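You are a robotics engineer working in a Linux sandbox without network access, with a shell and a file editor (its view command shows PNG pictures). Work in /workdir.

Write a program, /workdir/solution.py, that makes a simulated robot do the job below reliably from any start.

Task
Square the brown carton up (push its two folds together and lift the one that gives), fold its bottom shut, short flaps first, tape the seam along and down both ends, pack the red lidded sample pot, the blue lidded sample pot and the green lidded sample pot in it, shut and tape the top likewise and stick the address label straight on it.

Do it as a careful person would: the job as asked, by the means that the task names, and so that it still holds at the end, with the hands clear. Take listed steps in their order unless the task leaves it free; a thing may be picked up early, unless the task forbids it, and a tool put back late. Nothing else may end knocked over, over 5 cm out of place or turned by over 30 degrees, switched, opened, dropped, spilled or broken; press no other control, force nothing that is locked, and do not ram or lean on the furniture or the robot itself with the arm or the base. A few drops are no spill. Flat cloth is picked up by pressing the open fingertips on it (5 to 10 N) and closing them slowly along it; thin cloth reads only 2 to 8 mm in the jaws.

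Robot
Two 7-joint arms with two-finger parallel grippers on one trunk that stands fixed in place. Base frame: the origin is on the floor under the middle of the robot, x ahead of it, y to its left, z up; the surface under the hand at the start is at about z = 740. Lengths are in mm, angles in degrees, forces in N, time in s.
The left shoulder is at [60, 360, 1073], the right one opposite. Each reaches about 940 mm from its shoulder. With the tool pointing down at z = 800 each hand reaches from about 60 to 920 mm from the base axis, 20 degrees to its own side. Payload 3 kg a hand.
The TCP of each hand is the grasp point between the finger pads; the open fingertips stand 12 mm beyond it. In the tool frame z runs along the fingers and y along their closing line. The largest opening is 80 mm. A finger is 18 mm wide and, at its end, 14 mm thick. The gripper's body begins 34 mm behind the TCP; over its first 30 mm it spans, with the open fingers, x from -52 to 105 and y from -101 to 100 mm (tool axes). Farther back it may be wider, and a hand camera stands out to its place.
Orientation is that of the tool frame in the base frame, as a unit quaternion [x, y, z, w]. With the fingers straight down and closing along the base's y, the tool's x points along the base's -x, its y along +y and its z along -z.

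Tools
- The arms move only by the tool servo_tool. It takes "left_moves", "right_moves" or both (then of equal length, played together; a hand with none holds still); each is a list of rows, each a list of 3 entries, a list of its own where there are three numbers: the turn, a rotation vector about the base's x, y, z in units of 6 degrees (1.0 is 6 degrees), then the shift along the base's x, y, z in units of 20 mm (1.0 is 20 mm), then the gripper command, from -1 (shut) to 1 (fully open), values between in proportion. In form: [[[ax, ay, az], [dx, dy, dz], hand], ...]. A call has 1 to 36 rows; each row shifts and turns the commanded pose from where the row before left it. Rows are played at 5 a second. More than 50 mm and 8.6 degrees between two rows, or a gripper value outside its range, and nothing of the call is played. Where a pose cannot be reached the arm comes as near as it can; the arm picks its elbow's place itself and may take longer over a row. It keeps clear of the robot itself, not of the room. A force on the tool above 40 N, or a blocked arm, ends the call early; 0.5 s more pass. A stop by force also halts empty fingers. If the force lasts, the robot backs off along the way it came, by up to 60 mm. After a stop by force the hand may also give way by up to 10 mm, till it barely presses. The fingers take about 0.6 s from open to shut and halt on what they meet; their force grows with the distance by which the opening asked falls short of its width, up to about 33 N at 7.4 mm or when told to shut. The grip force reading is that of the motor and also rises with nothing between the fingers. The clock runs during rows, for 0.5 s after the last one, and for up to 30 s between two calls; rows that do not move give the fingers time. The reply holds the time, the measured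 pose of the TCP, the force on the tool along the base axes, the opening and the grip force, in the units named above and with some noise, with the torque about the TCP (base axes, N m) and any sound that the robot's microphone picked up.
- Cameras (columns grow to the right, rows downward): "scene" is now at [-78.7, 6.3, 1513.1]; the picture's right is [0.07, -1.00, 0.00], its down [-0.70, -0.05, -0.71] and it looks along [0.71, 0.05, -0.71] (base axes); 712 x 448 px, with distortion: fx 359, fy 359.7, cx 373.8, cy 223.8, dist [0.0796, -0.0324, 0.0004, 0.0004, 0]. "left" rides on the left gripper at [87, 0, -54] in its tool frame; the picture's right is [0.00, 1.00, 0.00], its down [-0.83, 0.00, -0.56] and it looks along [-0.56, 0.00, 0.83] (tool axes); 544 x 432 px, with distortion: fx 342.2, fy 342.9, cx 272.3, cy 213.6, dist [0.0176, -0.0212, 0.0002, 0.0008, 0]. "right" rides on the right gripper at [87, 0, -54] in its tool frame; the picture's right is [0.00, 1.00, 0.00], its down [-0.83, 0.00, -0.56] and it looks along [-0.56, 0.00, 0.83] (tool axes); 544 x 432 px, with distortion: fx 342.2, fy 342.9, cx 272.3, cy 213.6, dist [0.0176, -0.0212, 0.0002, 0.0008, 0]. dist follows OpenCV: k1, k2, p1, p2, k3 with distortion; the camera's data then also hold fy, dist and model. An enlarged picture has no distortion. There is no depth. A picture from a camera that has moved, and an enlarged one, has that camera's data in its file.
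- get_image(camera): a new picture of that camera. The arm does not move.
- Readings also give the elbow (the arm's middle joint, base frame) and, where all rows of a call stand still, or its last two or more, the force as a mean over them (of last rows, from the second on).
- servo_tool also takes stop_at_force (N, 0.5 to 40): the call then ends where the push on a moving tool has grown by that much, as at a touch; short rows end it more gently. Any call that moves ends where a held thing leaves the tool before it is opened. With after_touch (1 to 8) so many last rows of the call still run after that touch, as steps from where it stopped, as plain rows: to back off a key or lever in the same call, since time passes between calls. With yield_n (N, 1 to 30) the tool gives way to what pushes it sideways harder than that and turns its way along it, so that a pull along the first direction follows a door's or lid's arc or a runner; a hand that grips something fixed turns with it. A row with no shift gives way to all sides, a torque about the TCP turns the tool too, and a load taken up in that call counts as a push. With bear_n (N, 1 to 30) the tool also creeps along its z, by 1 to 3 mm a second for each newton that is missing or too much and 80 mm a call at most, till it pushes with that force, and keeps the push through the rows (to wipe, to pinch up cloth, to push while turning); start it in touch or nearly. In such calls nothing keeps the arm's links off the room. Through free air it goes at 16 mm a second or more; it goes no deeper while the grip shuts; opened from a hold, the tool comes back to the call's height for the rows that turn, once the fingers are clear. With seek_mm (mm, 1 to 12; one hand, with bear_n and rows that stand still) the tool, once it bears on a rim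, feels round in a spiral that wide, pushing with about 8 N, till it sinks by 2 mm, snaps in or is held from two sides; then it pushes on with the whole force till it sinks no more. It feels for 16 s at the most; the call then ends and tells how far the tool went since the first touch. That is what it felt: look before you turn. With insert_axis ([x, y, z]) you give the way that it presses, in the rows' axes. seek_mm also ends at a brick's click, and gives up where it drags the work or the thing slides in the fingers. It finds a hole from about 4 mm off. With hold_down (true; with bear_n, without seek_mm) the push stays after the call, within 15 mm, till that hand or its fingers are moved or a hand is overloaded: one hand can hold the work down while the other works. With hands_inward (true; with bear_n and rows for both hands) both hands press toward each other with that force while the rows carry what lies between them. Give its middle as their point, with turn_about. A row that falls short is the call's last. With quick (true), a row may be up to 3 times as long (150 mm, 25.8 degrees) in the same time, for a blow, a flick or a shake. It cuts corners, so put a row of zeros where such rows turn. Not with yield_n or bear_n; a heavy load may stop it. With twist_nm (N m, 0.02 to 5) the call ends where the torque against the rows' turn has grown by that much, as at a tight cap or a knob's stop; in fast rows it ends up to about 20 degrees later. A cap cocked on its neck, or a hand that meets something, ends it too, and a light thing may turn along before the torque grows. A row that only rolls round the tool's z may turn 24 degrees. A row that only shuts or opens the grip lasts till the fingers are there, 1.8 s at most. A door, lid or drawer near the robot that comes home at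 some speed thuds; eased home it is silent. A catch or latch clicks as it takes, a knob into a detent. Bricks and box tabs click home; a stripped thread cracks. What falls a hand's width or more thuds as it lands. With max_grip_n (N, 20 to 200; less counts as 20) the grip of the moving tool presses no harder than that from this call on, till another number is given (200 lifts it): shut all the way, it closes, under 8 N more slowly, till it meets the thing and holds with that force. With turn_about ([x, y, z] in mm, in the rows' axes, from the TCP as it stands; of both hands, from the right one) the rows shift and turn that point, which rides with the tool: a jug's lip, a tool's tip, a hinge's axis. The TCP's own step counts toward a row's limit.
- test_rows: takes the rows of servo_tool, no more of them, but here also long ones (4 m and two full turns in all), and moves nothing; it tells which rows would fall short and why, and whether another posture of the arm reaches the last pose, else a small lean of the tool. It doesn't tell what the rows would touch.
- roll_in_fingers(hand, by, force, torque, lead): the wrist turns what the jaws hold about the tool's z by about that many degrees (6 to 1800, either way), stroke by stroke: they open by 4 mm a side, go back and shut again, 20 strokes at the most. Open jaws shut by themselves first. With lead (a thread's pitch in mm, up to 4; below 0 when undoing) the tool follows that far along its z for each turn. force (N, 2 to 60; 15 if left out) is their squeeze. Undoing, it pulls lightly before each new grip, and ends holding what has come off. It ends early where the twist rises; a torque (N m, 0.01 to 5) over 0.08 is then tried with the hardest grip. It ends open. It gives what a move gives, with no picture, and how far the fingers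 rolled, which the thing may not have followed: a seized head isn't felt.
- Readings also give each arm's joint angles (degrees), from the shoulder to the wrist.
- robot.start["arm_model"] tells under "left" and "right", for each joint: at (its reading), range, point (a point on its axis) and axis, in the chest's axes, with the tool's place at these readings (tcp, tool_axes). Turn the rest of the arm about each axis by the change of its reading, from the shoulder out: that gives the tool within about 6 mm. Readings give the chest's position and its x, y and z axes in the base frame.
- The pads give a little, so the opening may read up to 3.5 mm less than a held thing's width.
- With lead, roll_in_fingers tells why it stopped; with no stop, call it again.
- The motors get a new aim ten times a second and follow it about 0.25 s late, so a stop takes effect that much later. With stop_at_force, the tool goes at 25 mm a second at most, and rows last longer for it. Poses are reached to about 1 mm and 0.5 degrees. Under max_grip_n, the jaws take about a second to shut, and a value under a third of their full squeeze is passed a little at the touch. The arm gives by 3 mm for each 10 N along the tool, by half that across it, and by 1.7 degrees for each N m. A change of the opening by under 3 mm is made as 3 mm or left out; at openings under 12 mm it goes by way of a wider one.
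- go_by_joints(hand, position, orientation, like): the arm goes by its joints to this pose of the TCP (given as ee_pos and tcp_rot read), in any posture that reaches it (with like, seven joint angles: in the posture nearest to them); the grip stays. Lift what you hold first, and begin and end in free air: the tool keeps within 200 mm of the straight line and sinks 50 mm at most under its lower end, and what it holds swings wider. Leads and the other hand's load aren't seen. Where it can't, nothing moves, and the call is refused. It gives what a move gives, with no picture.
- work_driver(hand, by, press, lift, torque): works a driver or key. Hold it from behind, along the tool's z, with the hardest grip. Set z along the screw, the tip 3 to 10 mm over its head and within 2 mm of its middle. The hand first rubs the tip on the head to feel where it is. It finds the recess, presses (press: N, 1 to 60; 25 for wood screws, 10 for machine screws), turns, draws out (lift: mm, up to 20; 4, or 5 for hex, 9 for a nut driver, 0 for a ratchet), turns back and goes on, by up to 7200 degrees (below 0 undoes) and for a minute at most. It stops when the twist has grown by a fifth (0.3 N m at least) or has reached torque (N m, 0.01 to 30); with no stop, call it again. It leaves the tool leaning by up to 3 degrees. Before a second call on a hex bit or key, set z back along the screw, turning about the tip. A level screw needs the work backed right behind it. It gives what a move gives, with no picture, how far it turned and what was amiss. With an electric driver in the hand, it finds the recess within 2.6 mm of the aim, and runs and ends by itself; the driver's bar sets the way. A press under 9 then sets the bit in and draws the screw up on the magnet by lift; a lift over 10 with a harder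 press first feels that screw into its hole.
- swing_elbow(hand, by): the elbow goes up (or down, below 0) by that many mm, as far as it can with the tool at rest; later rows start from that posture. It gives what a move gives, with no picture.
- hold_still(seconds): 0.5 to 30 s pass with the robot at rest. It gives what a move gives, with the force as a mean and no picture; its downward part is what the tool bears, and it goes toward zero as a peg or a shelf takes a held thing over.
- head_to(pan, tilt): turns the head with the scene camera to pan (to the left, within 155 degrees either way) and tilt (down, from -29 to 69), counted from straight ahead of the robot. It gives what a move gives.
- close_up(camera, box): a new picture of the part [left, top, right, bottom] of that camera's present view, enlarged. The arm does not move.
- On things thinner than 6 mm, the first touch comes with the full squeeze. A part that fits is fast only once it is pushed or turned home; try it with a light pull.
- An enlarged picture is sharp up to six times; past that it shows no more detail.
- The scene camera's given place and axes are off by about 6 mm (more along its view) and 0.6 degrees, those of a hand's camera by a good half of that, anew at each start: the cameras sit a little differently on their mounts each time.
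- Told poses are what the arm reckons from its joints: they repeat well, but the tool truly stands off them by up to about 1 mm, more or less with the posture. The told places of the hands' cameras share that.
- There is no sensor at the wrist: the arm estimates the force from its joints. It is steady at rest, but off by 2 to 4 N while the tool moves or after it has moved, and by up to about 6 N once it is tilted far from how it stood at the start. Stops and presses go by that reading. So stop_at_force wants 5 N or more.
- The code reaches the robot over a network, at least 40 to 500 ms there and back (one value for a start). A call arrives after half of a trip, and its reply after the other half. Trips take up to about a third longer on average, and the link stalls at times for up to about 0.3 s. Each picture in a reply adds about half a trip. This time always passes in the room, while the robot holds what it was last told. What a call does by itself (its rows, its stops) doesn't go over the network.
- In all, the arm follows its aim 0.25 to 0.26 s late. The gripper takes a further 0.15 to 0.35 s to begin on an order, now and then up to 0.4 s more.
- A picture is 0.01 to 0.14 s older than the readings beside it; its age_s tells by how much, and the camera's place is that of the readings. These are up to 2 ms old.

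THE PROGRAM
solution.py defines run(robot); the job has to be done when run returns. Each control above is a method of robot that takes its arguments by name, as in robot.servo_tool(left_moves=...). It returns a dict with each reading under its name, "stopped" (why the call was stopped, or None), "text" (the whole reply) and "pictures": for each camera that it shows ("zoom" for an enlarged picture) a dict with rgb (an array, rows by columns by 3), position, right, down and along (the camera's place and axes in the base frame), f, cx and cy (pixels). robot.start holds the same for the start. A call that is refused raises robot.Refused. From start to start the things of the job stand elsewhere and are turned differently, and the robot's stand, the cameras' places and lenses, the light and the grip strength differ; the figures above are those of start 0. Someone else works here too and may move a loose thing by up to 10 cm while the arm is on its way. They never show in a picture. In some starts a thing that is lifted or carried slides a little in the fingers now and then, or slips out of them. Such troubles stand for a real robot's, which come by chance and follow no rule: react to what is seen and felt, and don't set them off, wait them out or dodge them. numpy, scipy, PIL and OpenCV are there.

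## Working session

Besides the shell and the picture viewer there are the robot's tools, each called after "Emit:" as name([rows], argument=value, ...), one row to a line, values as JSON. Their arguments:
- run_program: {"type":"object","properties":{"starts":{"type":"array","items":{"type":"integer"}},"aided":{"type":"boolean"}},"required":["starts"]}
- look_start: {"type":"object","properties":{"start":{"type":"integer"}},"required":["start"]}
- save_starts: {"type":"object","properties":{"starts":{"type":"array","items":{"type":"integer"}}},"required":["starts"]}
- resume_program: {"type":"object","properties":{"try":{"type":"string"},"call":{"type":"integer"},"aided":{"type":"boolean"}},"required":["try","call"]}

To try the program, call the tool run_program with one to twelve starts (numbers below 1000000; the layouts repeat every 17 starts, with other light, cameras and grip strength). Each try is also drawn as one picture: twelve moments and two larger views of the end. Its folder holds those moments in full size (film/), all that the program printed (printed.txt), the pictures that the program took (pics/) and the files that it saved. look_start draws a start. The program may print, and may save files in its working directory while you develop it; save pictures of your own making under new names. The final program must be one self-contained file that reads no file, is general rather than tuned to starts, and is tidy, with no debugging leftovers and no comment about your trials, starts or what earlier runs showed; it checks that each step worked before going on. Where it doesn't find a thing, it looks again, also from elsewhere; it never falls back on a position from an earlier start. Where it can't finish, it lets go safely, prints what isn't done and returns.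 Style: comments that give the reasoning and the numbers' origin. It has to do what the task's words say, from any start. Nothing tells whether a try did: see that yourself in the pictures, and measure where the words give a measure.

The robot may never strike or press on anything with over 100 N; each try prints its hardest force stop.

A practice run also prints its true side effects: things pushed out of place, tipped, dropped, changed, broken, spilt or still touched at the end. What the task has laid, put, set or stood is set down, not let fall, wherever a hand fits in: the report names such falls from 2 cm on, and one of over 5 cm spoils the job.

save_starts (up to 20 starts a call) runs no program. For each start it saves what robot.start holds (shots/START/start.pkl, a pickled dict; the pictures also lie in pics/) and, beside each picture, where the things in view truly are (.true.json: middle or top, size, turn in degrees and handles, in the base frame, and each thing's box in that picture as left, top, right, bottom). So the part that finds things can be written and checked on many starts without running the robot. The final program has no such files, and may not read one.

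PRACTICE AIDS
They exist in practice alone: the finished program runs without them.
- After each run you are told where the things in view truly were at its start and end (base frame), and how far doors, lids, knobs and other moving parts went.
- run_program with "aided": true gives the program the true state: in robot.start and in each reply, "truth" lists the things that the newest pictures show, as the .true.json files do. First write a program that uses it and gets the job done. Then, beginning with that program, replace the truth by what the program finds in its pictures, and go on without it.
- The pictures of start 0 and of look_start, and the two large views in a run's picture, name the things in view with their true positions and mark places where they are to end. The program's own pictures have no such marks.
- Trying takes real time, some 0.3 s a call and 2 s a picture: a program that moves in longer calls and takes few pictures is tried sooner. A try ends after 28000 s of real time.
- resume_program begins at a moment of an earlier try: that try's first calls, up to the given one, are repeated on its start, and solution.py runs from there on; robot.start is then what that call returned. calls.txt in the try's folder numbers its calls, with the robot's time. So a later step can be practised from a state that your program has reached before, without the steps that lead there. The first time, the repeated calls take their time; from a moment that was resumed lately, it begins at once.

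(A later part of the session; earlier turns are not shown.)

```bash
cd /workdir; sed -n 1,260p src/c_job.py
```

```text
# --------------------------------------------------------------------------------------------- job

PARK = {'left': Pose(vec(560, 380, 1080), DOWN, 80.0), 'right': Pose(vec(560, -330, 1080), DOWN, 80.0)}

# Postures (joint angles): at rest with the elbow up, and the left arm with its elbow out to the side.
AT_REST = (0, -8, 0, 127, 0, 62, 0)
ELBOW_OUT = (-70, 65, 68, 130, -115, 35, -10)

# Where the work is done, ahead of the robot: near enough for the gun to reach round the far end, and so
# near the table's edge that the hands stay clear of the leaflet behind and can get low at the near end.
SQUARING_X, STATION_X, FINAL_X = 575.0, 605.0, 660.0

# Places (x, y) in the carton, then heading and tilt of the pot as it is set down and the lean of the
# fingers on it: chosen so that the wide gripper clears the walls, the open flaps and the earlier pots.
POT_SLOTS = {'red': (42, -38, -17.5, -22, 20), 'blue': (47, 22, 33.5, -21, 14), 'green': (-48, 0, -28, 17, 19)}
CARTON_FLOOR = TABLE + 7.5

# The gun is held this far ahead of the middle of its handle: as near to its weight as the roll lets the fingers.
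GUN_GRIP = 62.0
ROLLER = vec(234.8 - GUN_GRIP, -33.1, 2.5)        # from there, in the gun's axes
TAPE_ASIDE = TAPE_WIDTH / 4                       # at most: half of what the tape should lap over each flap

# The leaflet shows the label beside the middle of the top; this far aside, it ends 5 mm inside the edge.
LABEL_ASIDE = 30.0

ALL_SHUT = dict.fromkeys(FLAPS, SHUT)


def view_pose(target, heading, tilt, distance):
    """The pose whose camera looks at the target along a heading, tilt degrees off the vertical. The part
    of the picture that the fingers leave free is centred 27 degrees off the tool's axis."""
    R = rot(Z, heading) @ rot(Y, 27 - tilt) @ DOWN
    return Pose(target - R @ (CAMERA_AT + distance * vec(-sind(27), 0, cosd(27))), R, 80.0)


class Job:
    """Every step starts from what was last seen and ends with a check, so a failed one can be done again."""

    def __init__(self, robot):
        self.arms = Arms(robot)
        self.eyes = Eyes(self.arms)
        self.carton = self.expected = self.board = self.feeder = None
        self.loose = {}             # the gun and the pots that are not packed yet, by name
        self.homes = {}             # where each of them lay when it was first taken
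        self.gun = None             # how the tape gun sits in the right hand
        self.strip_laid = False     # a whole strip lies on the seam and waits to be checked
        self.station = None         # where the squared carton is worked on
        self.release = None         # how to put down what the hands carry just now

    def plan(self):
        return [('find the things', self.survey),
                ('square the carton', self.square),
                ('stand the carton bottom up', self.stand_up),
                ('fold the short bottom flaps', self.fold_bottom_ends),
                ('turn the seam toward the robot', self.turn_lengthwise),
                ('shut and tape the bottom', self.seal),
                ('put the tape gun by', self.tidy_gun),
                ('turn the carton over', self.turn_over),
                ('open the top flaps', self.splay),
                ('pack the pots', self.pack),
                ('fold the short top flaps', self.fold_top_ends),
                ('shut and tape the top', self.seal),
                ('lay the label on', self.lay_label),
                ('press the label down', self.press_label),
                ('push the carton back from the edge', self.push_back),
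                ('leave the tape gun in its place', self.tidy_gun)]

    def attempt(self, step, tries=3):
        for left in reversed(range(tries)):
            try:
                return step()
            except (Failed, self.arms.robot.Refused) as trouble:
                self.let_go()
                require(left, trouble)
                print(f'Trying again: {trouble}.')
                if self.station:
                    self.look(self.expected, flaps=FLAPS * 2)       # twice, as each flap hides parts of the others

    def let_go(self):
        """Puts down what is carried and takes both hands clear. A stop on the way does not hinder the rest."""
        release, self.release = self.release, None
        for action in filter(None, (release, self.park)):
            for _ in range(2):
                with suppress(Failed, self.arms.robot.Refused):
                    action()
                    break

    # ---- getting about and looking

    def park(self, *hands):
        """Takes hands up and out to their own sides, and only there turns them back."""
        arms, hands = self.arms, hands or tuple(SIDE)
        paths = {}
        for hand in hands:
            p = arms.aim[hand].p
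            up = vec(min(p[0], 720), p[1] + 30 * SIDE[hand], max(p[2], 1050))
            out = vec(PARK[hand].p[0], (up[1] + PARK[hand].p[1]) / 2, max(up[2], 1080))
            paths[hand] = [Pose(up), Pose(out), PARK[hand]]
        try:
            arms.move(**paths)
        except OutOfReach:      # the hands are up by now, but a wrist has wound itself up
            for hand in hands:
                arms.go_by_joints(hand, PARK[hand], AT_REST)
        for hand in hands:
            arms.unwind(hand, 30)

    def look(self, expected, hands=tuple(SIDE), flaps=()):
        """Finds the carton, either as expected or still as it was, and the named flaps at any angle."""
        eyes, target, views = self.eyes, expected.middle(), []
        self.expected = expected
        for heading, tilt in ((55, 40), (105, 38), (75, 50)):
            self.arms.move(**{hand: view_pose(target, -heading * SIDE[hand], tilt, 410) for hand in hands})
            views += eyes.take(hands, None if views else target)
            if len(views) < 3:      # one hand has to look from two sides to tell a shift from a shear
                continue
            guesses = [expected, self.carton]
            if expected.rests_on == 'side':     # the folds may have sprung back to any angle
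                guesses += [replace(expected, shear=shear) for shear in (8.0, 16.0, 25.0, 45.0, 57.0, 70.0)]
            carton = eyes.find(guesses, views) or eyes.find(guesses, views, 144, 48)
            if carton:
                for name in reversed(flaps) if carton.rests_on in CREASE_Z else ():     # the long ones hide the short
                    carton = replace(carton, **{name: flap_angle(carton, name, views)})
                (self.carton,), _ = eyes.refine([carton], views, learn=len(hands) == 2)
                for hand in hands if len(hands) == 2 else ():
                    self.arms.unwind(hand, 40)
                return self.carton
        raise Failed('the carton is not to be seen')

    def others(self, thing):
        return [solid for other in (self.carton, *self.loose.values()) if other.name != thing.name
                for solid in other.solids()]

    def seek(self, thing, hand):
        """Finds a thing that is not where it was: it may have been moved by 100 mm, or have dropped."""
        target = thing.frame(BOARD_TOP + 30).origin
        self.park(hand)
        for heading, tilt, reach, turn in ((0, 15, 168, 48), (60, 25, 168, 48), (-40, 25, 168, 48), (0, 25, 288, 180)):
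            self.arms.move(**{hand: view_pose(target, -heading * SIDE[hand], tilt, 400)})
            views = self.eyes.take([hand], target, reach + 132)
            seen = self.eyes.find([thing], views, reach, turn, self.others(thing))
            if seen:
                foot = BOARD_TOP if self.board.bears(seen) else TABLE
                return seen if isinstance(seen, Feeder) else replace(seen, foot=foot)
        raise Failed(f'the {thing.name} is not to be seen')

    def approach(self, hand, thing, poses, posture=None):
        """Takes the hand along poses(thing) and looks from each, since someone may move the thing while
        the arm is on its way. It is measured from all but the last, which is too near to show it whole.
        If a posture is given, the arm takes it up in the free air over the last pose."""
        for _ in range(4):
            *far, _ = poses(thing)
            for stage in range(len(far)):
                self.arms.move(**{hand: poses(thing)[stage]})
                seen = self.eyes.find([thing], self.eyes.take([hand]), fixed=self.others(thing))
                if not seen:
                    break
                thing = seen
            else:
                last = poses(thing)[-1]
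                if posture:
                    self.arms.go_by_joints(hand, shifted(last, 140 * Z), posture)
                self.arms.move(**{hand: last}, step=25)
                if self.eyes.still_there(thing, self.eyes.take([hand]), self.others(thing)):
                    return thing
            thing = self.seek(thing, hand)
        raise Failed(f'the {thing.name} does not stay in its place')

    def pick(self, name, grip_of, width, heights):
        """Lifts the gun or a pot through those heights with the right hand, again if it slips out. Returns
        the grip's pose at the place where it lay at first, since it belongs there."""
        arms = self.arms
        for _ in range(4):
            thing = self.loose[name] = self.approach(
                'right', self.loose[name], lambda thing: [shifted(grip_of(thing), up * Z) for up in (130, 38)])
            grip, home = grip_of(thing), self.homes.setdefault(name, thing)
            stopped = (arms.move(right=grip, step=5, stop_at_force=15, may_stop=True)
                       or arms.move(right=Pose(gap=0), may_stop=True))
            if not stopped and abs(arms.gap('right') - width) < 3:
                arms.move(right=[Pose(grip.p + up * Z) for up in heights], step=20, may_stop=True)
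                if abs(arms.gap('right') - width) < 3:
                    self.loose[name] = home
                    return grip_of(home)
            print(f'Trying again: the {name} is not in the hand.')
            arms.move(right=Pose(gap=grip.gap))
            arms.move(right=Pose(grip.p + heights[-1] * Z))
        raise Failed(f'the {name} cannot be picked up')

    def put_back(self, grip, lift):
        """Sets what the right hand carries down where it was taken, by touch."""
        arms, held = self.arms, grip._replace(gap=None)
        self.release = None
        if arms.gap('right') > 10:      # else it has slipped out on the way
            arms.move(right=[shifted(held, lift * Z), shifted(held, 30 * Z)])
            arms.move(right=shifted(held, -5 * Z), step=4, stop_at_force=6, may_stop=True)
            arms.move(right=Pose(gap=grip.gap))
            arms.move(right=shifted(grip, 150 * Z), step=20)

    def top_frame(self):
        """Level with the upper long creases, x ahead and y to the left along the carton's sides."""
        carton = self.carton
        return Frame((carton.x, carton.y, CREASE_Z[carton.rests_on]), nearest(carton.yaw, 0, 90))

    def survey(self):
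        """Finds everything on the table. Fitting the large things to views from many sides also tells how
        the cameras sit on their mounts, which the small things and all later looks depend on."""
        arms, eyes = self.arms, self.eyes
        table, reach = vec(700, 0, TABLE + 20), (204, 564)

        def everywhere(guess, views):
            seen = eyes.find([guess], views, reach, 54)
            require(seen, f'the {guess.name} is not to be seen')
            return seen

        arms.call('head_to', pan=0, tilt=45)
        self.park()
        if self.carton:     # a second try: from elsewhere
            arms.move(**{hand: view_pose(table + side * 280 * Y, -30 * side, 25, 420) for hand, side in SIDE.items()})
        self.carton = Carton(*table[:2], -90, 'side', FLAT)
        overview = eyes.take(SIDE, table, 480)
        guesses = self.carton, Board(*table[:2]), Feeder(*table[:2])
        large = [search(guess, overview, reach, 54)[0] for guess in guesses]
        large, _ = eyes.refine(large, overview, blurs=(8, 8, 6, 6, 4, 4, 3, 3))
        middle, views = large[0].middle(), list(overview)
        middle[:2] = np.clip(middle[:2], (550, -150), (780, 200))
        for heading, tilt, distance, aside in ((0, 27, 330, 150), (50, 40, 420, 0), (95, 35, 380, 0)):
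            arms.move(**{hand: view_pose(middle + side * aside * Y, -heading * side, tilt, distance)
                         for hand, side in SIDE.items()})
            views += eyes.take(SIDE)
        views += eyes.take((), middle)
        blurs = (8, 6, 5, 4, 3, 3, 2, 2, 1.5, 1.5, 1, 1, 1)
        large, shares = eyes.refine(large, views, blurs=blurs)
        for thing, share in zip(large, shares):
            require(share > 0.25, f'the {thing.name} is not to be seen')
        (self.carton, self.board, self.feeder), _ = eyes.refine(large, views, blurs=blurs, learn=True)
        for guess in (Gun(*table[:2]), *(Pot(*table[:2], colour=colour) for colour in POT_SLOTS)):
            self.loose[guess.name] = everywhere(guess, overview)
        # The station leaves the open flaps room beside the board. If that puts it far to the left, the
        # carton is turned toward the right shoulder, so that the gun still reaches its far end.
        y = self.board_edge() + 190
        self.station = Thing(STATION_X, y, -np.clip((y + 30) / 10, 0, 12))
        self.expected = self.carton

    def board_edge(self):
        """The y of the board's left edge, beside the place of work."""
        board = self.board
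        return board.y + 115 / cosd(board.yaw) + (SQUARING_X - board.x) * np.tan(np.radians(board.yaw))

    # ---- squaring

    def square(self):
        if self.carton.shear < 25:
            self.slide_flat()
            self.push_folds()
            require(self.carton.shear > 25, 'the carton stayed flat')
        if self.carton.shear < 70:
            self.overfold()
            require(self.carton.shear > 70, 'the carton sprang back')

    def slide_flat(self):
```

```bash
cd /workdir; sed -n 620,917p src/c_job.py
```

```text
        carton = self.look(replace(self.carton, **ALL_SHUT), ['right'], ['left', 'right'])
        require(min(carton.left, carton.right) > 60, 'a long flap stayed open')     # it would spring back to 45

    def hold_side(self):
        """The left hand moves out of the gun's way, onto the left flap beside the tape."""
        arms, frame, start = self.arms, self.top_frame(), self.arms.aim['left']

        def pose(off, z):
            return frame.tips((0, 52 + off, z + CARD / 2), leaning(1, 45, Y), 80, x=FINGER)

        arms.move(left=shifted(start, 40 * Z), step=10)
        arms.move(left=[shifted(start, vec(0, 160, 80)), pose(70, 50), pose(0, 12)])
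        arms.move(left=pose(0, -8), step=6)

    # ---- tape

    def seal(self):
        """Shuts the long flaps and tapes them. They hold if both edges of the strip are seen to lie level,
        since a flap that sprang open would take its edge up with it."""
        if not self.strip_laid:
            self.hold_seam(self.shut_in_turn() if self.carton.right < -20 else self.shut_together())
            self.tape()
        self.strip_laid = False
        carton = self.carton = replace(self.look(replace(self.carton, **ALL_SHUT)), **ALL_SHUT)
        seam = Tape(carton.x, carton.y, carton.yaw, CREASE_Z[carton.rests_on] + CARD / 2)
        strip = self.eyes.find([seam], self.eyes.take(SIDE, carton.middle()), 0, 6)
        require(strip, 'the tape does not hold the flaps')
        aside = max(abs(seam.frame().local(strip.frame().point(end, 0, 0))[1]) for end in (-HALF_L, HALF_L))
        require(aside < TAPE_ASIDE, 'the tape lies beside the seam')
        print(f'The tape lies within {aside:.0f} mm of the seam.')

    def tape(self):
        """Tapes the seam while the left hand holds the carton, a second time if the first strip is in doubt."""
        arms, hold = self.arms, self.arms.aim['left']
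        self.fetch_gun()
        arms.move(left=hold, right=self.gun_pose(115, 40, -10))
        arms.nudge('left', -np.clip((16 - arms.force('left')[2]) / STIFFNESS, 0, 4) * Z)
        require(arms.force('left')[2] > 10, 'the left hand does not hold the carton against the pull of the tape')
        for halfway in (self.hold_side, lambda: None):
            self.strip_laid = self.lay_strip(halfway)
            if self.inspect_gun() < TAPE_ASIDE and self.strip_laid:
                break
        else:
            raise Failed('the tape does not run along the seam from wall to wall in one piece')
        self.return_gun()
        arms.nudge('left', vec(0, 20, 40), step=15)
        self.park()

    def gun_pose(self, x, z, lean, frame=None):
        """The roller's axle at x and z from the middle of the seam, the handle leaning toward the robot."""
        frame = frame or self.top_frame()
        gun = frame.R @ rot(-Y, lean) @ np.column_stack([-Z, X, -Y])
        return self.gun.correct(Pose(frame.point(x, 0, z + CARD / 2) - gun @ ROLLER, gun @ DOWN))

    def pick_gun(self):
        def grip_of(gun):
            rest = gun.frame(gun.foot + HANDLE_HEIGHT - 2)
            return Pose(rest.point(GUN_GRIP, 0, 0), rest.R @ DOWN, 44)

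        self.park('right')
        # The head's weight twists the grip with 0.3 N m, nearly all that weak jaws hold: no jerk on top of it.
        return self.pick('tape gun', grip_of, 21.8, np.r_[np.cumsum(steps(4, 20, 2)), 170])

    def fetch_gun(self):
        for _ in range(3):
            grip = self.pick_gun()
            self.gun, self.release = Held(0, 0, 0, self.loose['tape gun'], grip), self.return_gun
            self.arms.move(right=Pose(vec(650, grip.p[1] + 60, self.gun_pose(0, 40, 0).p[2])), step=20)
            self.inspect_gun()
            if max(-self.gun.x, self.gun.y) < 10:       # else the pads are too far back, or half off the handle
                return
            self.return_gun()
        raise Failed('the tape gun does not stay in the fingers')

    def inspect_gun(self):
        """Held upright and to the right of the scene camera, where the hand does not hide it, the gun shows
        how it sits in the fingers. Returns how far its roller has slid across the seam since the last time."""
        aside = Frame((STATION_X, -145, self.top_frame().origin[2]), 0)
        self.arms.move(right=self.gun_pose(115, 40, -10, aside), step=20)
        before = replace(self.gun, hand=self.arms.aim['right'])
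        views = self.eyes.take((), before.hand.p, 260)
        seen = self.eyes.in_hand(before, views, range(-66, 7, 6), range(-6, 25, 6))
        require(seen, 'the tape gun sits badly in the hand')
        self.gun, roller = seen, DOWN.T @ ROLLER
        return abs((seen.place_of(roller) - before.place_of(roller)) @ self.top_frame().R[:, 1])

    def return_gun(self):
        arms, high = self.arms, self.gun_pose(0, 70, 0).p[2]
        x, y, z = arms.aim['right'].p
        arms.move(right=[Pose(vec(x, y, max(z, high))), Pose(vec(min(x, 620), self.carton.y - 200, high))])
        self.put_back(self.gun.correct(self.gun.grip), 250)

    def tidy_gun(self):
        """The gun lies in its place, unless it has slipped out on its way back there."""
        home = self.homes['tape gun']
        self.park()
        if not self.eyes.find([home], self.eyes.take((), home.frame().origin, 260), fixed=self.others(home)):
            self.put_back(self.pick_gun(), 170)
            self.park()

    def lay_strip(self, halfway):
        """Rolls one strip up the far wall, along the seam and down the near wall, and pulls it off there.
        Returns whether it was heard to run off the roll (a rip every 30 mm) all the way and to part only then.

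        The roller touches a wall with its axle at x = 116 and the top at z = 12.5; the tape takes from about
        5 N on. It ends about 8 mm short of the walls' middle, to keep off the tails of the other seam."""
        arms, tail = self.arms, -42

        def roll(*points, step=5):
            arms.sounds.clear()
            arms.move(right=[self.gun_pose(*point) for point in points], step=step, turn=4)
            return set(arms.sounds)

        # A push across the gun pries weak jaws open before the tape takes. It still grows as they are pried
        # further, so it deepens till the tape is heard. That needs a moment at rest, and the roller sinks by
        # a fifth of the way that the gun gives.
        roll((126, 30, -5), (126, tail, -5), step=20)
        free_force, free_torque = arms.force('right')[2], arms.torque('right')[1]
        x, far = 108, set()
        for z, deeper in ((tail, 24), (tail + 14, 12), (tail + 28, 6)):
            for x in range(x, x - deeper - 1, -6):
                if roll(*[(x, z + (112 - x) / 5, -5)] * 3):
                    break
            far.update(arms.sounds)
            require(far, 'the tape does not take on the far wall')
        # The jaws cannot force the roller over an edge, so it goes round through the air and draws the tape
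        # after it. Held back at the far edge it would twist the wrist by -0.8 N m, against +0.4 on the top.
        top = roll((125, -10, -5), (124, 10, -15), (113, 19, -15), (101, 19, -15), (99, 8, -15), (87, 8, -15))
        require(arms.torque('right')[1] > free_torque - 0.2, 'the tape gun is caught at the far edge')
        # The push on the top, meant to be 9 N, tells better than a picture how far the gun juts from the hand.
        missing = 9 - (arms.force('right')[2] - free_force)
        self.gun = replace(self.gun, x=self.gun.x + np.clip(missing / STIFFNESS, -4, 4))
        top |= roll((87, 8, -15), (30, 8, -10))
        halfway()
        top |= roll((-50, 8, 0), (-90, 8, 0), (-100, 9, 0))
        # On the near wall the gun lies level and pushes lengthwise: a push across it would add to the
        # leverage of its own weight and pry weak jaws open.
        top |= roll((-112, 13, 0), *np.linspace((-122, 6, 20), (-124, -10, 86), 12), step=10)
        for x in (-110, -107, -104):
            near = roll((-122, -10, 86), (x, -10, 86), (x, tail, 86))
            if near:
                break
        roll((-130, tail, 60), (-140, -26, 40), (-150, -10, 20), (-140, 50, 0), (-110, 70, 0), step=10)
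        return far == top == near == {'rip'}

    # ---- pots

    def pack(self):
        """A pot that slips out over the carton lands in it, so a second try begins with a look inside."""
        inside = self.pots_inside() if 'red pot' in self.homes else set()
        self.park()
        for colour in POT_SLOTS:
            if f'{colour} pot' in self.loose and colour not in inside:
                self.pack_pot(colour)
            self.loose.pop(f'{colour} pot', None)
        self.park('right')
        require(self.pots_inside() == set(POT_SLOTS), 'a pot is not in the carton')

    def pots_inside(self):
        """The colours of the lids in the carton. One counts from 150 square mm on, which is half of what the
        rim of a pot shows that has fallen on its head."""
        carton, spacing = self.look(self.carton), 3
        level = carton.frame(CARTON_FLOOR + POT_HEIGHT / 2)
        grid = product(*(steps(-size / 2, size / 2, spacing) for size in (LENGTH, WIDTH)))
        points = np.array([level.point(x, y, 0) for x, y in grid])
        return {colour for view in self.eyes.take(SIDE, carton.middle()) for colour in POT_SLOTS
                if view.in_hue(points[view.shows(points, carton.solids())], colour) * spacing ** 2 > 150}

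    def pack_pot(self, colour):
        """Takes a pot by its lid with leaning fingers and lowers it in tilted, till its foot is 7 mm over the
        floor: the gripper is too wide to go deeper into the carton."""
        arms, name = self.arms, f'{colour} pot'
        x, y, heading, tilt, lean = POT_SLOTS[colour]
        height, drop, carry = POT_HEIGHT + TIP - 10.5, 7, 980        # the tips reach 10.5 mm down the lid
        R = leaning(1, lean, -Y)

        def grip_of(pot):
            """Turned as little as lets the open fingers down beside the pot without touching other things."""
            at = pot.frame(pot.foot + height).origin
            tips = np.array(list(product((-13, 0, 13), (-47, -30, 30, 47), [TIP])))
            turns = sorted(range(-75, 76, 15), key=abs)
            others = self.others(pot)
            blocked = [hidden(at + tips @ (rot(Z, turn) @ R).T, at + 9999 * Z, others).sum() for turn in turns]
            return Pose(at, rot(Z, turns[np.argmin(blocked)]) @ R, 58)

        arms.move(right=Pose(vec(*grip_of(self.loose[name]).p[:2], carry + 20), R))
        grip = self.pick(name, grip_of, 47, [carry - BOARD_TOP - height])
        self.release = lambda: (arms.move(right=Pose(vec(*arms.aim['right'].p[:2], carry))), self.put_back(grip, 190))
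        if not self.eyes.still_there(self.carton, self.eyes.take((), self.carton.middle())):
            self.look(self.carton, ['left'])        # the gripper brushes the carton if a pot stands close to it
            self.park('left')
        frame, tilted = self.top_frame(), rot(Z, heading) @ rot(Y, tilt)
        foot = vec(x, y, drop + POT_RADIUS * abs(sind(tilt)))
        foot += rot(Z, heading) @ X * np.sign(tilt) * POT_RADIUS * (1 - cosd(tilt))
        at = frame.point(*(foot + tilted @ Z * height)) + (CARTON_FLOOR - frame.origin[2]) * Z
        arms.move(right=[Pose(vec(*at[:2], carry), frame.R @ rot(Z, heading) @ R), Pose(R=frame.R @ tilted @ R)])
        arms.move(right=Pose(at + 25 * Z), step=20)
        arms.move(right=Pose(at), step=5)
        self.release = None
        arms.move(right=Pose(gap=60))
        arms.move(right=Pose(vec(*at[:2], carry + 10)), step=20)

    # ---- label

    def dab(self, x, y, z):
        """The right hand's shut fingertips over the top, leaning away from the left hand."""
        return self.top_frame().tips((x, y, z + CARD / 2), rot(Z, 40) @ leaning(-1, 30, -Y), 0, x=FINGER)

    def lay_label(self):
        """Pinches the label's free end, peels it up and lays it along the top, far end first. The right
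        hand pins that end down, so that the label stays behind when the left one lets go."""
        arms, top = self.arms, self.top_frame()

        def pinch(frame, x, y, z, gap, dip=42):
            """Places the tip of the lower finger, which takes 14 mm of the 30 that jut out of the feeder.
            With less dip, the wrist cannot bend up far enough."""
            return frame.tips((x - LABEL_LENGTH / 2 + 14, y, z), rot(Y, dip - 90) @ down(Y), gap, y=-gap / 2)

        def poses(feeder):
            frame = feeder.frame(FEEDER_TOP)
            return [view_pose(frame.origin, feeder.yaw, 12, 300), view_pose(frame.origin, feeder.yaw, 12, 190),
                    pinch(frame, -60, 0, 6, 50)]

        def lay(x, z, gap=0):
            return held.correct(pinch(top, x, LABEL_ASIDE, z, gap, 45))

        def back_on_feeder():
            arms.nudge('left', 100 * Z)
            arms.move(left=[pinch(feeder, 10, 0, 170, 0), pinch(feeder, 0, 0, 20, 0)], step=20)
            arms.move(left=[pinch(feeder, 0, 0, 10, 30)] * 3 + [pinch(feeder, -60, 0, 20, 30)], step=10)

        self.park()
        self.feeder = self.approach('left', self.feeder, poses, ELBOW_OUT)
        feeder = self.feeder.frame(FEEDER_TOP)
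        arms.move(left=[pinch(feeder, -30, 0, -15, 34), pinch(feeder, -3, 0, -15, 34)], step=10)
        # The lower finger rises almost straight up as the jaws shut; on its own slant it would shove the feeder.
        arms.move(left=[pinch(feeder, 4 - 7 * part, 0, 11 - 26 * part, 34 * part) for part in steps(1, 0, 0.125)[1:]])
        arms.move(left=Pose(gap=0))
        self.release = back_on_feeder
        arms.move(left=pinch(feeder, 6, 0, 35, 0), step=5)
        arms.move(left=pinch(feeder, 10, 0, 170, 0), step=15)
        # In the fingers it points along them and droops by about 7 degrees.
        held = Held(0, 0, 0, self.feeder.label(), pinch(feeder, 0, 0, 0, 0, -7))
        arms.go_by_joints('left', lay(8, 150), ELBOW_OUT)
        for heading, tilt in ((150, 35), (120, 45)):
            arms.move(left=lay(8, 120), right=view_pose(top.point(-10, LABEL_ASIDE, 80), heading, tilt, 260), step=25)
            views = self.eyes.take(['right'])
            seen = self.eyes.in_hand(replace(held, hand=arms.aim['left']), views, range(-12, 13, 6), (-6, 0, 6))
            if seen:
                break
        require(seen, 'the label is not in the hand')
        held = seen
        arms.move(left=lay(8, 70), right=self.dab(80, -110, 120), step=15)
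        self.release = None
        arms.move(left=[lay(8, 36), lay(4, 25), lay(1, 19)], step=5)
        arms.move(right=self.dab(38, 12, 25), step=25)
        arms.move(right=self.dab(38, 12, -4), step=5)       # about 9 N
        arms.move(left=[lay(-3, 16, 10)] * 3 + [lay(-19, 18, 10), lay(-33, 26, 10)], step=4)
        arms.move(left=lay(-60, 90, 10), step=20)

    def press_label(self):
        """Dabs the label down from end to end, since wiping would drag the carton, and measures how it lies."""
        arms = self.arms
        self.park('left')
        arms.move(right=self.dab(38, 12, 12), step=8)
        arms.move(right=[self.dab(x, LABEL_ASIDE, z) for x in (38, 12, -12, -38) for z in (12, -4, -4, -4, 12)], step=6)
        arms.move(right=self.dab(0, -60, 100))
        carton = self.look(self.carton)
        guess = Label(carton.x, carton.y, carton.yaw, CREASE_Z['bottom'] + CARD / 2)
        label = self.eyes.find([guess], self.eyes.take(SIDE), 60, 30)
        require(label, 'the label is not on the carton')
        print(f'The label lies {abs(label.yaw - carton.yaw):.0f} degrees off the line of the carton.')

    def push_back(self):
        """The carton's near end juts over the table's edge; two fingers on its top slide it back."""
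        arms, top, by = self.arms, self.top_frame(), FINAL_X - self.carton.x

        def pose(x, z):
            return shifted(top.tips((0, 0, z + CARD / 2), DOWN, 80), x * X)

        self.park('left')
        arms.move(right=[pose(0, 100), pose(0, 15)])
        arms.move(right=[pose(0, -5), pose(by, -5), pose(by, 15)], step=6)       # about 7 N
        self.park()
        require(self.look(replace(self.carton, x=FINAL_X)).x > FINAL_X - 20, 'the carton did not slide')
        self.park()


def run(robot):
    job = Job(robot)
    plan = job.plan()
    for index, (_, step) in enumerate(plan):
        try:
            job.attempt(step)
        except (Failed, robot.Refused) as trouble:
            print(f'Stopped, as {trouble}. Not done: {"; ".join(name for name, _ in plan[index:])}.')
            return
    print('Done.')
```

```bash
cd /workdir; cat src/b_eyes.py | sed -n 1,330p
```

```text
# ------------------------------------------------------------------------------------------ shapes
# The sizes of the things are those that fit their pictures; only their places change from job to job.

# A box or, if round, a cylinder about its third axis. The axes are half extents, as columns.
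Solid = namedtuple('Solid', 'centre axes colour round', defaults=(None, False))


def block(frame, centre, size, colour=None, round=False):
    return Solid(frame.point(*centre), frame.R * vec(*size) / 2, colour, round)


def rod(start, end, radius):
    along = (end - start) / 2
    across = unit(np.cross(along, vec(1, 1, 0.1)))
    return Solid(start + along, np.column_stack([across * radius, np.cross(unit(along), across) * radius, along]),
                 round=True)


@dataclass
class Thing:
    """Something that stands on the table. Its freedoms are the fields that pictures have to tell, and it
    counts as seen if it reaches the least fitness in one of them (see fitness(): about 1 at best)."""
    x: float
    y: float
    yaw: float = 0.0

    freedoms = ('x', 'y', 'yaw')
    least = 0.7

    def frame(self, z=TABLE):
        return Frame((self.x, self.y, z), self.yaw)

    def apart(self, other):
        """How far it lies from the other, counting a degree as a millimetre."""
        return np.linalg.norm([self.x - other.x, self.y - other.y, self.yaw - other.yaw])


class Board(Thing):
    """The blue board under the pots and the tape gun."""

    name = 'board'

    def solids(self):
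        return [block(self.frame(), (0, 0, 4), (320, 230, 8), 'blue')]

    def bears(self, thing):
        x, y, _ = self.frame().local(thing.frame().origin)
        return abs(x) < 160 and abs(y) < 115


@dataclass
class Label(Thing):
    """The address label, heading from its bar code to its first line."""
    z: float = FEEDER_TOP

    name = 'label'

    def solids(self):
        return [block(self.frame(self.z), (0, 0, 0), (LABEL_LENGTH, LABEL_WIDTH, 0.2), 'white')]


@dataclass
class Tape(Thing):
    """A strip of tape, as far as it lies on the seam."""
    z: float = TABLE

    name = 'tape'
    freedoms = ('y', 'yaw')
    least = 0.53        # brown on brown, so only its edges count: one of them alone reaches about 0.35

    def solids(self):
        return [block(self.frame(self.z), (0, 0, 0), (LENGTH + 2 * CARD, TAPE_WIDTH, 0.2))]


class Feeder(Thing):
    """The label's feeder on its board, placed by the label that juts out of it."""

    name = 'label feeder'

    def label(self):
        return Label(self.x, self.y, self.yaw)

    def solids(self):
        frame = self.frame(BOARD_TOP)
        return self.label().solids() + [block(frame, (37, 0, 37), (108, 117, 74)),
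                                        block(frame, (16.5, 0, -4), (179, 150, 8), 'blue')]


@dataclass
class Gun(Thing):
    """The tape gun lying on its side, heading from its handle to its head: handle, roll and hub."""
    foot: float = BOARD_TOP

    name = 'tape gun'
    least = 0.57        # from near by, part of it is outside the picture

    def solids(self):
        frame = self.frame(self.foot + HANDLE_HEIGHT)
        return [block(frame, (5.5, 0, 0), (129, 21, 31), 'red'),
                block(frame, (130, 27, 1), (108, 108, 50), round=True),
                block(frame, (130, 27, 26), (75.6, 75.6, 0.2), 'red', round=True)]


@dataclass
class Pot(Thing):
    colour: str = ''
    foot: float = BOARD_TOP

    freedoms = ('x', 'y')
    least = 0.82        # more than its edges alone can reach, so the colour has to be right too

    @property
    def name(self):
        return self.colour + ' pot'

    def solids(self):
        frame = self.frame(self.foot + POT_HEIGHT)
        return [block(frame, (0, 0, -5.5), (47.2, 47.2, 11.5), self.colour, round=True),
                block(frame, (0, 0, -27), (41.2, 41.2, 32), round=True)]


FLAPS = ('far', 'near', 'left', 'right')
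FLAT, SHUT = 2.0, 90.0


@dataclass
class Carton(Thing):
    """Placed by the middle of the face that it rests on and the heading of its length (on end: of its axis)."""
    rests_on: str = 'side'   # 'side' (a long wall), 'flaps' (bottom up), 'end' (a short wall) or 'bottom'
    shear: float = 90.0      # angle between its long and short walls
    far: float = 0.0         # the four upper flaps, named for yaw 0: 0 stands straight, below 0 leans out
    near: float = 0.0
    left: float = 0.0
    right: float = 0.0

    name = 'carton'
    least = 0.5         # many of its edges are brown on brown

    def middle(self):
        if self.rests_on == 'side':
            return self.frame().point(WIDTH * cosd(self.shear) / 2, 0, WIDTH * sind(self.shear) / 2)
        return self.frame(CREASE_Z.get(self.rests_on, TABLE + 160) - 20).origin

    @property
    def freedoms(self):
        shear = ('shear',) if self.shear != FLAT else ()
        flaps = FLAPS if self.rests_on in CREASE_Z else ()
        return ('x', 'y', 'yaw') + shear + tuple(name for name in flaps if getattr(self, name) != SHUT)

    def solids(self):
        """Three panels for each wall in turn (right, far, left, near): the wall, its upper and its lower flap."""
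        across = WIDTH * vec(cosd(self.shear), sind(self.shear), 0)
        corners = np.array([-X * LENGTH / 2, X * LENGTH / 2, X * LENGTH / 2 + across, -X * LENGTH / 2 + across])
        if self.rests_on == 'side':
            axes, height = np.column_stack([X, Z, -Y]), CARD
        elif self.rests_on == 'end':
            corners, axes, height = corners - across / 2, rot(Y, 90), LENGTH / 2 + CARD
        else:
            corners, axes, height = corners - across / 2, np.eye(3), CREASE_Z[self.rests_on] - LONG_CREASE - TABLE
        lower = SHUT if self.rests_on == 'bottom' else 0
        panels = []
        for index, upper in enumerate((self.right, self.far, self.left, self.near)):
            along = (corners[(index + 1) % 4] - corners[index]) / 2
            out = np.cross(unit(along), Z)
            middle = corners[index] + along + out * CARD / 2
            crease, spare = ((LONG_CREASE, 1), (SHORT_CREASE, -1))[index % 2]
            panels.append((middle, along, out, Z * crease))
            for end, angle in ((1, upper), (-1, lower)):
                reach = (end * Z * cosd(angle) - out * sind(angle)) * (FLAP + 1) / 2
                panels.append((middle + end * crease * Z + reach, along + unit(along) * spare,
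                               unit(np.cross(reach, along)), reach))
        frame = self.frame(TABLE + height)
        R = frame.R @ axes
        return [Solid(frame.origin + R @ middle, R @ np.column_stack([along, normal * CARD / 2, up]), 'brown')
                for middle, along, normal, up in panels]


@dataclass
class Held(Thing):
    """A thing that was taken at the pose grip and is now carried at the pose hand. Between flat pads it
    can only slide along the tool's x and z (here x and y) and turn about their closing line (yaw)."""
    thing: Thing = None
    grip: Pose = None
    hand: Pose = None

    def solids(self):
        R = self.hand.R @ rot(Y, self.yaw) @ self.grip.R.T
        origin = self.place_of(np.zeros(3))
        return [solid._replace(centre=origin + R @ (solid.centre - self.grip.p), axes=R @ solid.axes)
                for solid in self.thing.solids()]

    def place_of(self, point):
        """Where a point of the thing is now, given in the tool's axes as it was taken."""
        return self.hand.p + self.hand.R @ (vec(self.x, 0, self.y) + rot(Y, self.yaw) @ point)

    def correct(self, pose):
        """The pose that brings the thing where the given one would have, had it not slid."""
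        R = pose.R @ rot(Y, -self.yaw)
        return Pose(pose.p - R @ vec(self.x, 0, self.y), R, pose.gap)


def arm_solids(arms, hand):
    """The arm, as far as it blocks a view: fingers, gripper, camera, wrist, forearm and upper arm."""
    p, R, elbow = arms.place(hand), arms.attitude(hand), vec(*arms.read[hand + '_elbow'])
    boxes = [((0, side * (arms.gap(hand) / 2 + 12), -11), (13, 14, 25)) for side in (-1, 1)]
    boxes += [((0, 0, -68), (34, 106, 36)), ((26, 0, -64), (82, 24, 22))]
    wrist = p - 210 * R[:, 2]
    return ([Solid(p + R @ vec(*centre), R * vec(*half)) for centre, half in boxes]
            + [rod(p - 100 * R[:, 2], p - 290 * R[:, 2], 58), rod(wrist, elbow, 100),
               rod(elbow, vec(60, 360 * SIDE[hand], 1073), 90)])


def hidden(points, eye, solids):
    """Which of the points a solid hides from the eye. Solids are shrunk by 0.3 mm to spare their own edges."""
    found = np.zeros(len(points), bool)
    for solid in solids:
        sizes = np.linalg.norm(solid.axes, axis=0)
        inverse = np.linalg.inv(solid.axes * np.maximum(sizes - 0.3, 0.01) / sizes).T
        start, ray = (points - solid.centre) @ inverse, (eye - points) @ inverse + 1e-9
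        enter, leave = np.sort([(-1 - start) / ray, (1 - start) / ray], axis=0)
        if solid.round:
            a, b, c = ((p[:, :2] * q[:, :2]).sum(1) for p, q in ((ray, ray), (start, ray), (start, start)))
            root = np.sqrt(np.maximum(b * b - a * (c - 1), 0))
            enter[:, 0], leave[:, 0] = (-b - root) / a, (-b + root) / a
        found |= np.maximum(enter.max(1), 0) < np.minimum(leave.min(1), 1)
    return found


class Marks:
    """Points on a shape's edges (with their directions) or faces, which follow the shape as it changes."""

    def __init__(self, solids, spacing, faces=False):
        marks = []
        for index, solid in enumerate(solids):
            counts = np.round(2 * np.linalg.norm(solid.axes, axis=0) / spacing).astype(int)
            for at, way in (self._on_faces if faces else self._on_edges)(solid, counts):
                marks.append((index, at, way))
        self.index, self.at, self.way = (np.array(column) for column in zip(*marks))

    @staticmethod
    def _spread(count):
        return (np.arange(count) + 0.5) / count * 2 - 1 if count else ()

    def _on_edges(self, solid, counts):
        if solid.round:
            for angle, z in product(180 * self._spread(3 * counts[0]), (-1, 1)):
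                yield (cosd(angle), sind(angle), z), (-sind(angle), cosd(angle), 0)
            return
        for axis in range(3):
            for a, b, c in product(self._spread(counts[axis]), (-1, 1), (-1, 1)):
                yield np.roll((a, b, c), axis), np.eye(3)[axis]

    def _on_faces(self, solid, counts):
        for axis in (2,) if solid.round else range(3):
            for a, b, c in product((-1, 1), *(self._spread(counts[(axis + k) % 3]) for k in (1, 2))):
                if not solid.round or np.hypot(b, c) < 0.95:
                    yield np.roll((a, b, c), axis), X

    def on(self, solids):
        centres, axes = (np.array([solid[k] for solid in solids])[self.index] for k in (0, 1))
        ways = np.einsum('nij,nj->ni', axes, self.way)
        return centres + np.einsum('nij,nj->ni', axes, self.at), ways / np.linalg.norm(ways, axis=1)[:, None]


# ---------------------------------------------------------------------------------------- pictures

# Hue, its allowed spread and least chroma in CIE Lab; wide, since light and colour cast vary and lids glare.
COLOURS = {'brown': (90, 30, 11), 'blue': (268, 40, 5), 'red': (35, 35, 7), 'green': (145, 32, 7)}
CAMERAS = ('left', 'right', 'scene')


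class View:
    """A picture without lens distortion, its edges and colours, the camera that took it and the solids
    that stood in its way."""

    BINS = 8

    def __init__(self, camera, picture, mount, blocks):
        self.camera, self.mount, self.blocks = camera, mount, blocks
        self.eye = np.array(picture['position'], float)
        self.axes = np.array([picture[name] for name in ('right', 'down', 'along')], float)
        self.focal = vec(picture['f'], picture.get('fy') or picture['f'])
        self.centre = vec(picture['cx'], picture['cy'])
        rgb = np.ascontiguousarray(picture['rgb'], np.uint8)
        if picture.get('dist') is not None:
            lens = np.array([[self.focal[0], 0, self.centre[0]], [0, self.focal[1], self.centre[1]], [0, 0, 1]])
            rgb = cv2.undistort(rgb, lens, np.array(picture['dist'], float))
        self.size = vec(*rgb.shape[1::-1])
        if camera in SIDE:      # a hand's own fingertips show from 0.28 focal lengths below the centre
            self.size[1] = self.centre[1] + 0.28 * self.focal[1]
        self.lab = cv2.GaussianBlur(cv2.cvtColor(rgb.astype(np.float32) / 255, cv2.COLOR_RGB2Lab), (0, 0), 0.8)
        dx, dy = (cv2.Sobel(self.lab, cv2.CV_32F, *order, scale=1 / 8) for order in ((1, 0), (0, 1)))
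        # Products of the colour gradients: they give the contrast across any direction.
        self.slopes = cv2.GaussianBlur(np.dstack([(dx * dx).sum(2), (dx * dy).sum(2), (dy * dy).sum(2)]), (0, 0), 0.6)
        # Most of a picture is plain, so a low quantile of the contrast measures its grain.
        self.grain = max(np.sqrt(np.percentile(self.slopes[..., 0] + self.slopes[..., 2], 25)), 0.3)
        self._distances, self._maps = None, {}

    def local(self, points):
        """Points in the camera's axes, corrected for how it sits on its mount."""
        seen = (points - self.eye) @ self.axes.T - self.mount[:3]
        return seen - np.cross(np.radians(self.mount[3:]), seen)

    def pixels(self, seen):
        return self.centre + self.focal * seen[..., :2] / np.maximum(seen[..., 2:], 1)

    def project(self, points):
        return self.pixels(self.local(points))

    def scale(self, point):
        """Pixels a millimetre at that point."""
        return self.focal[0] / np.linalg.norm(point - self.eye)

    def normals(self, points, ways):
        along = self.project(points + ways) - self.project(points)
        return along[:, ::-1] * (1, -1) / (np.linalg.norm(along, axis=1)[:, None] + 1e-9)

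    def layers(self, points, ways):
        """Which layer of the edge map holds edges that run those ways."""
        u, v = self.normals(points, ways).T
        return np.round(np.arctan2(v, u) / np.pi * self.BINS).astype(int) % self.BINS

    def inside(self, pixels):
        u, v = pixels[..., 0], pixels[..., 1]
        return (u > 5) & (v > 5) & (u < self.size[0] - 6) & (v < self.size[1] - 6)

    def shows(self, points, solids):
        shown = self.inside(self.project(points))
        shown[shown] = ~hidden(points[shown], self.eye, solids + self.blocks)
```

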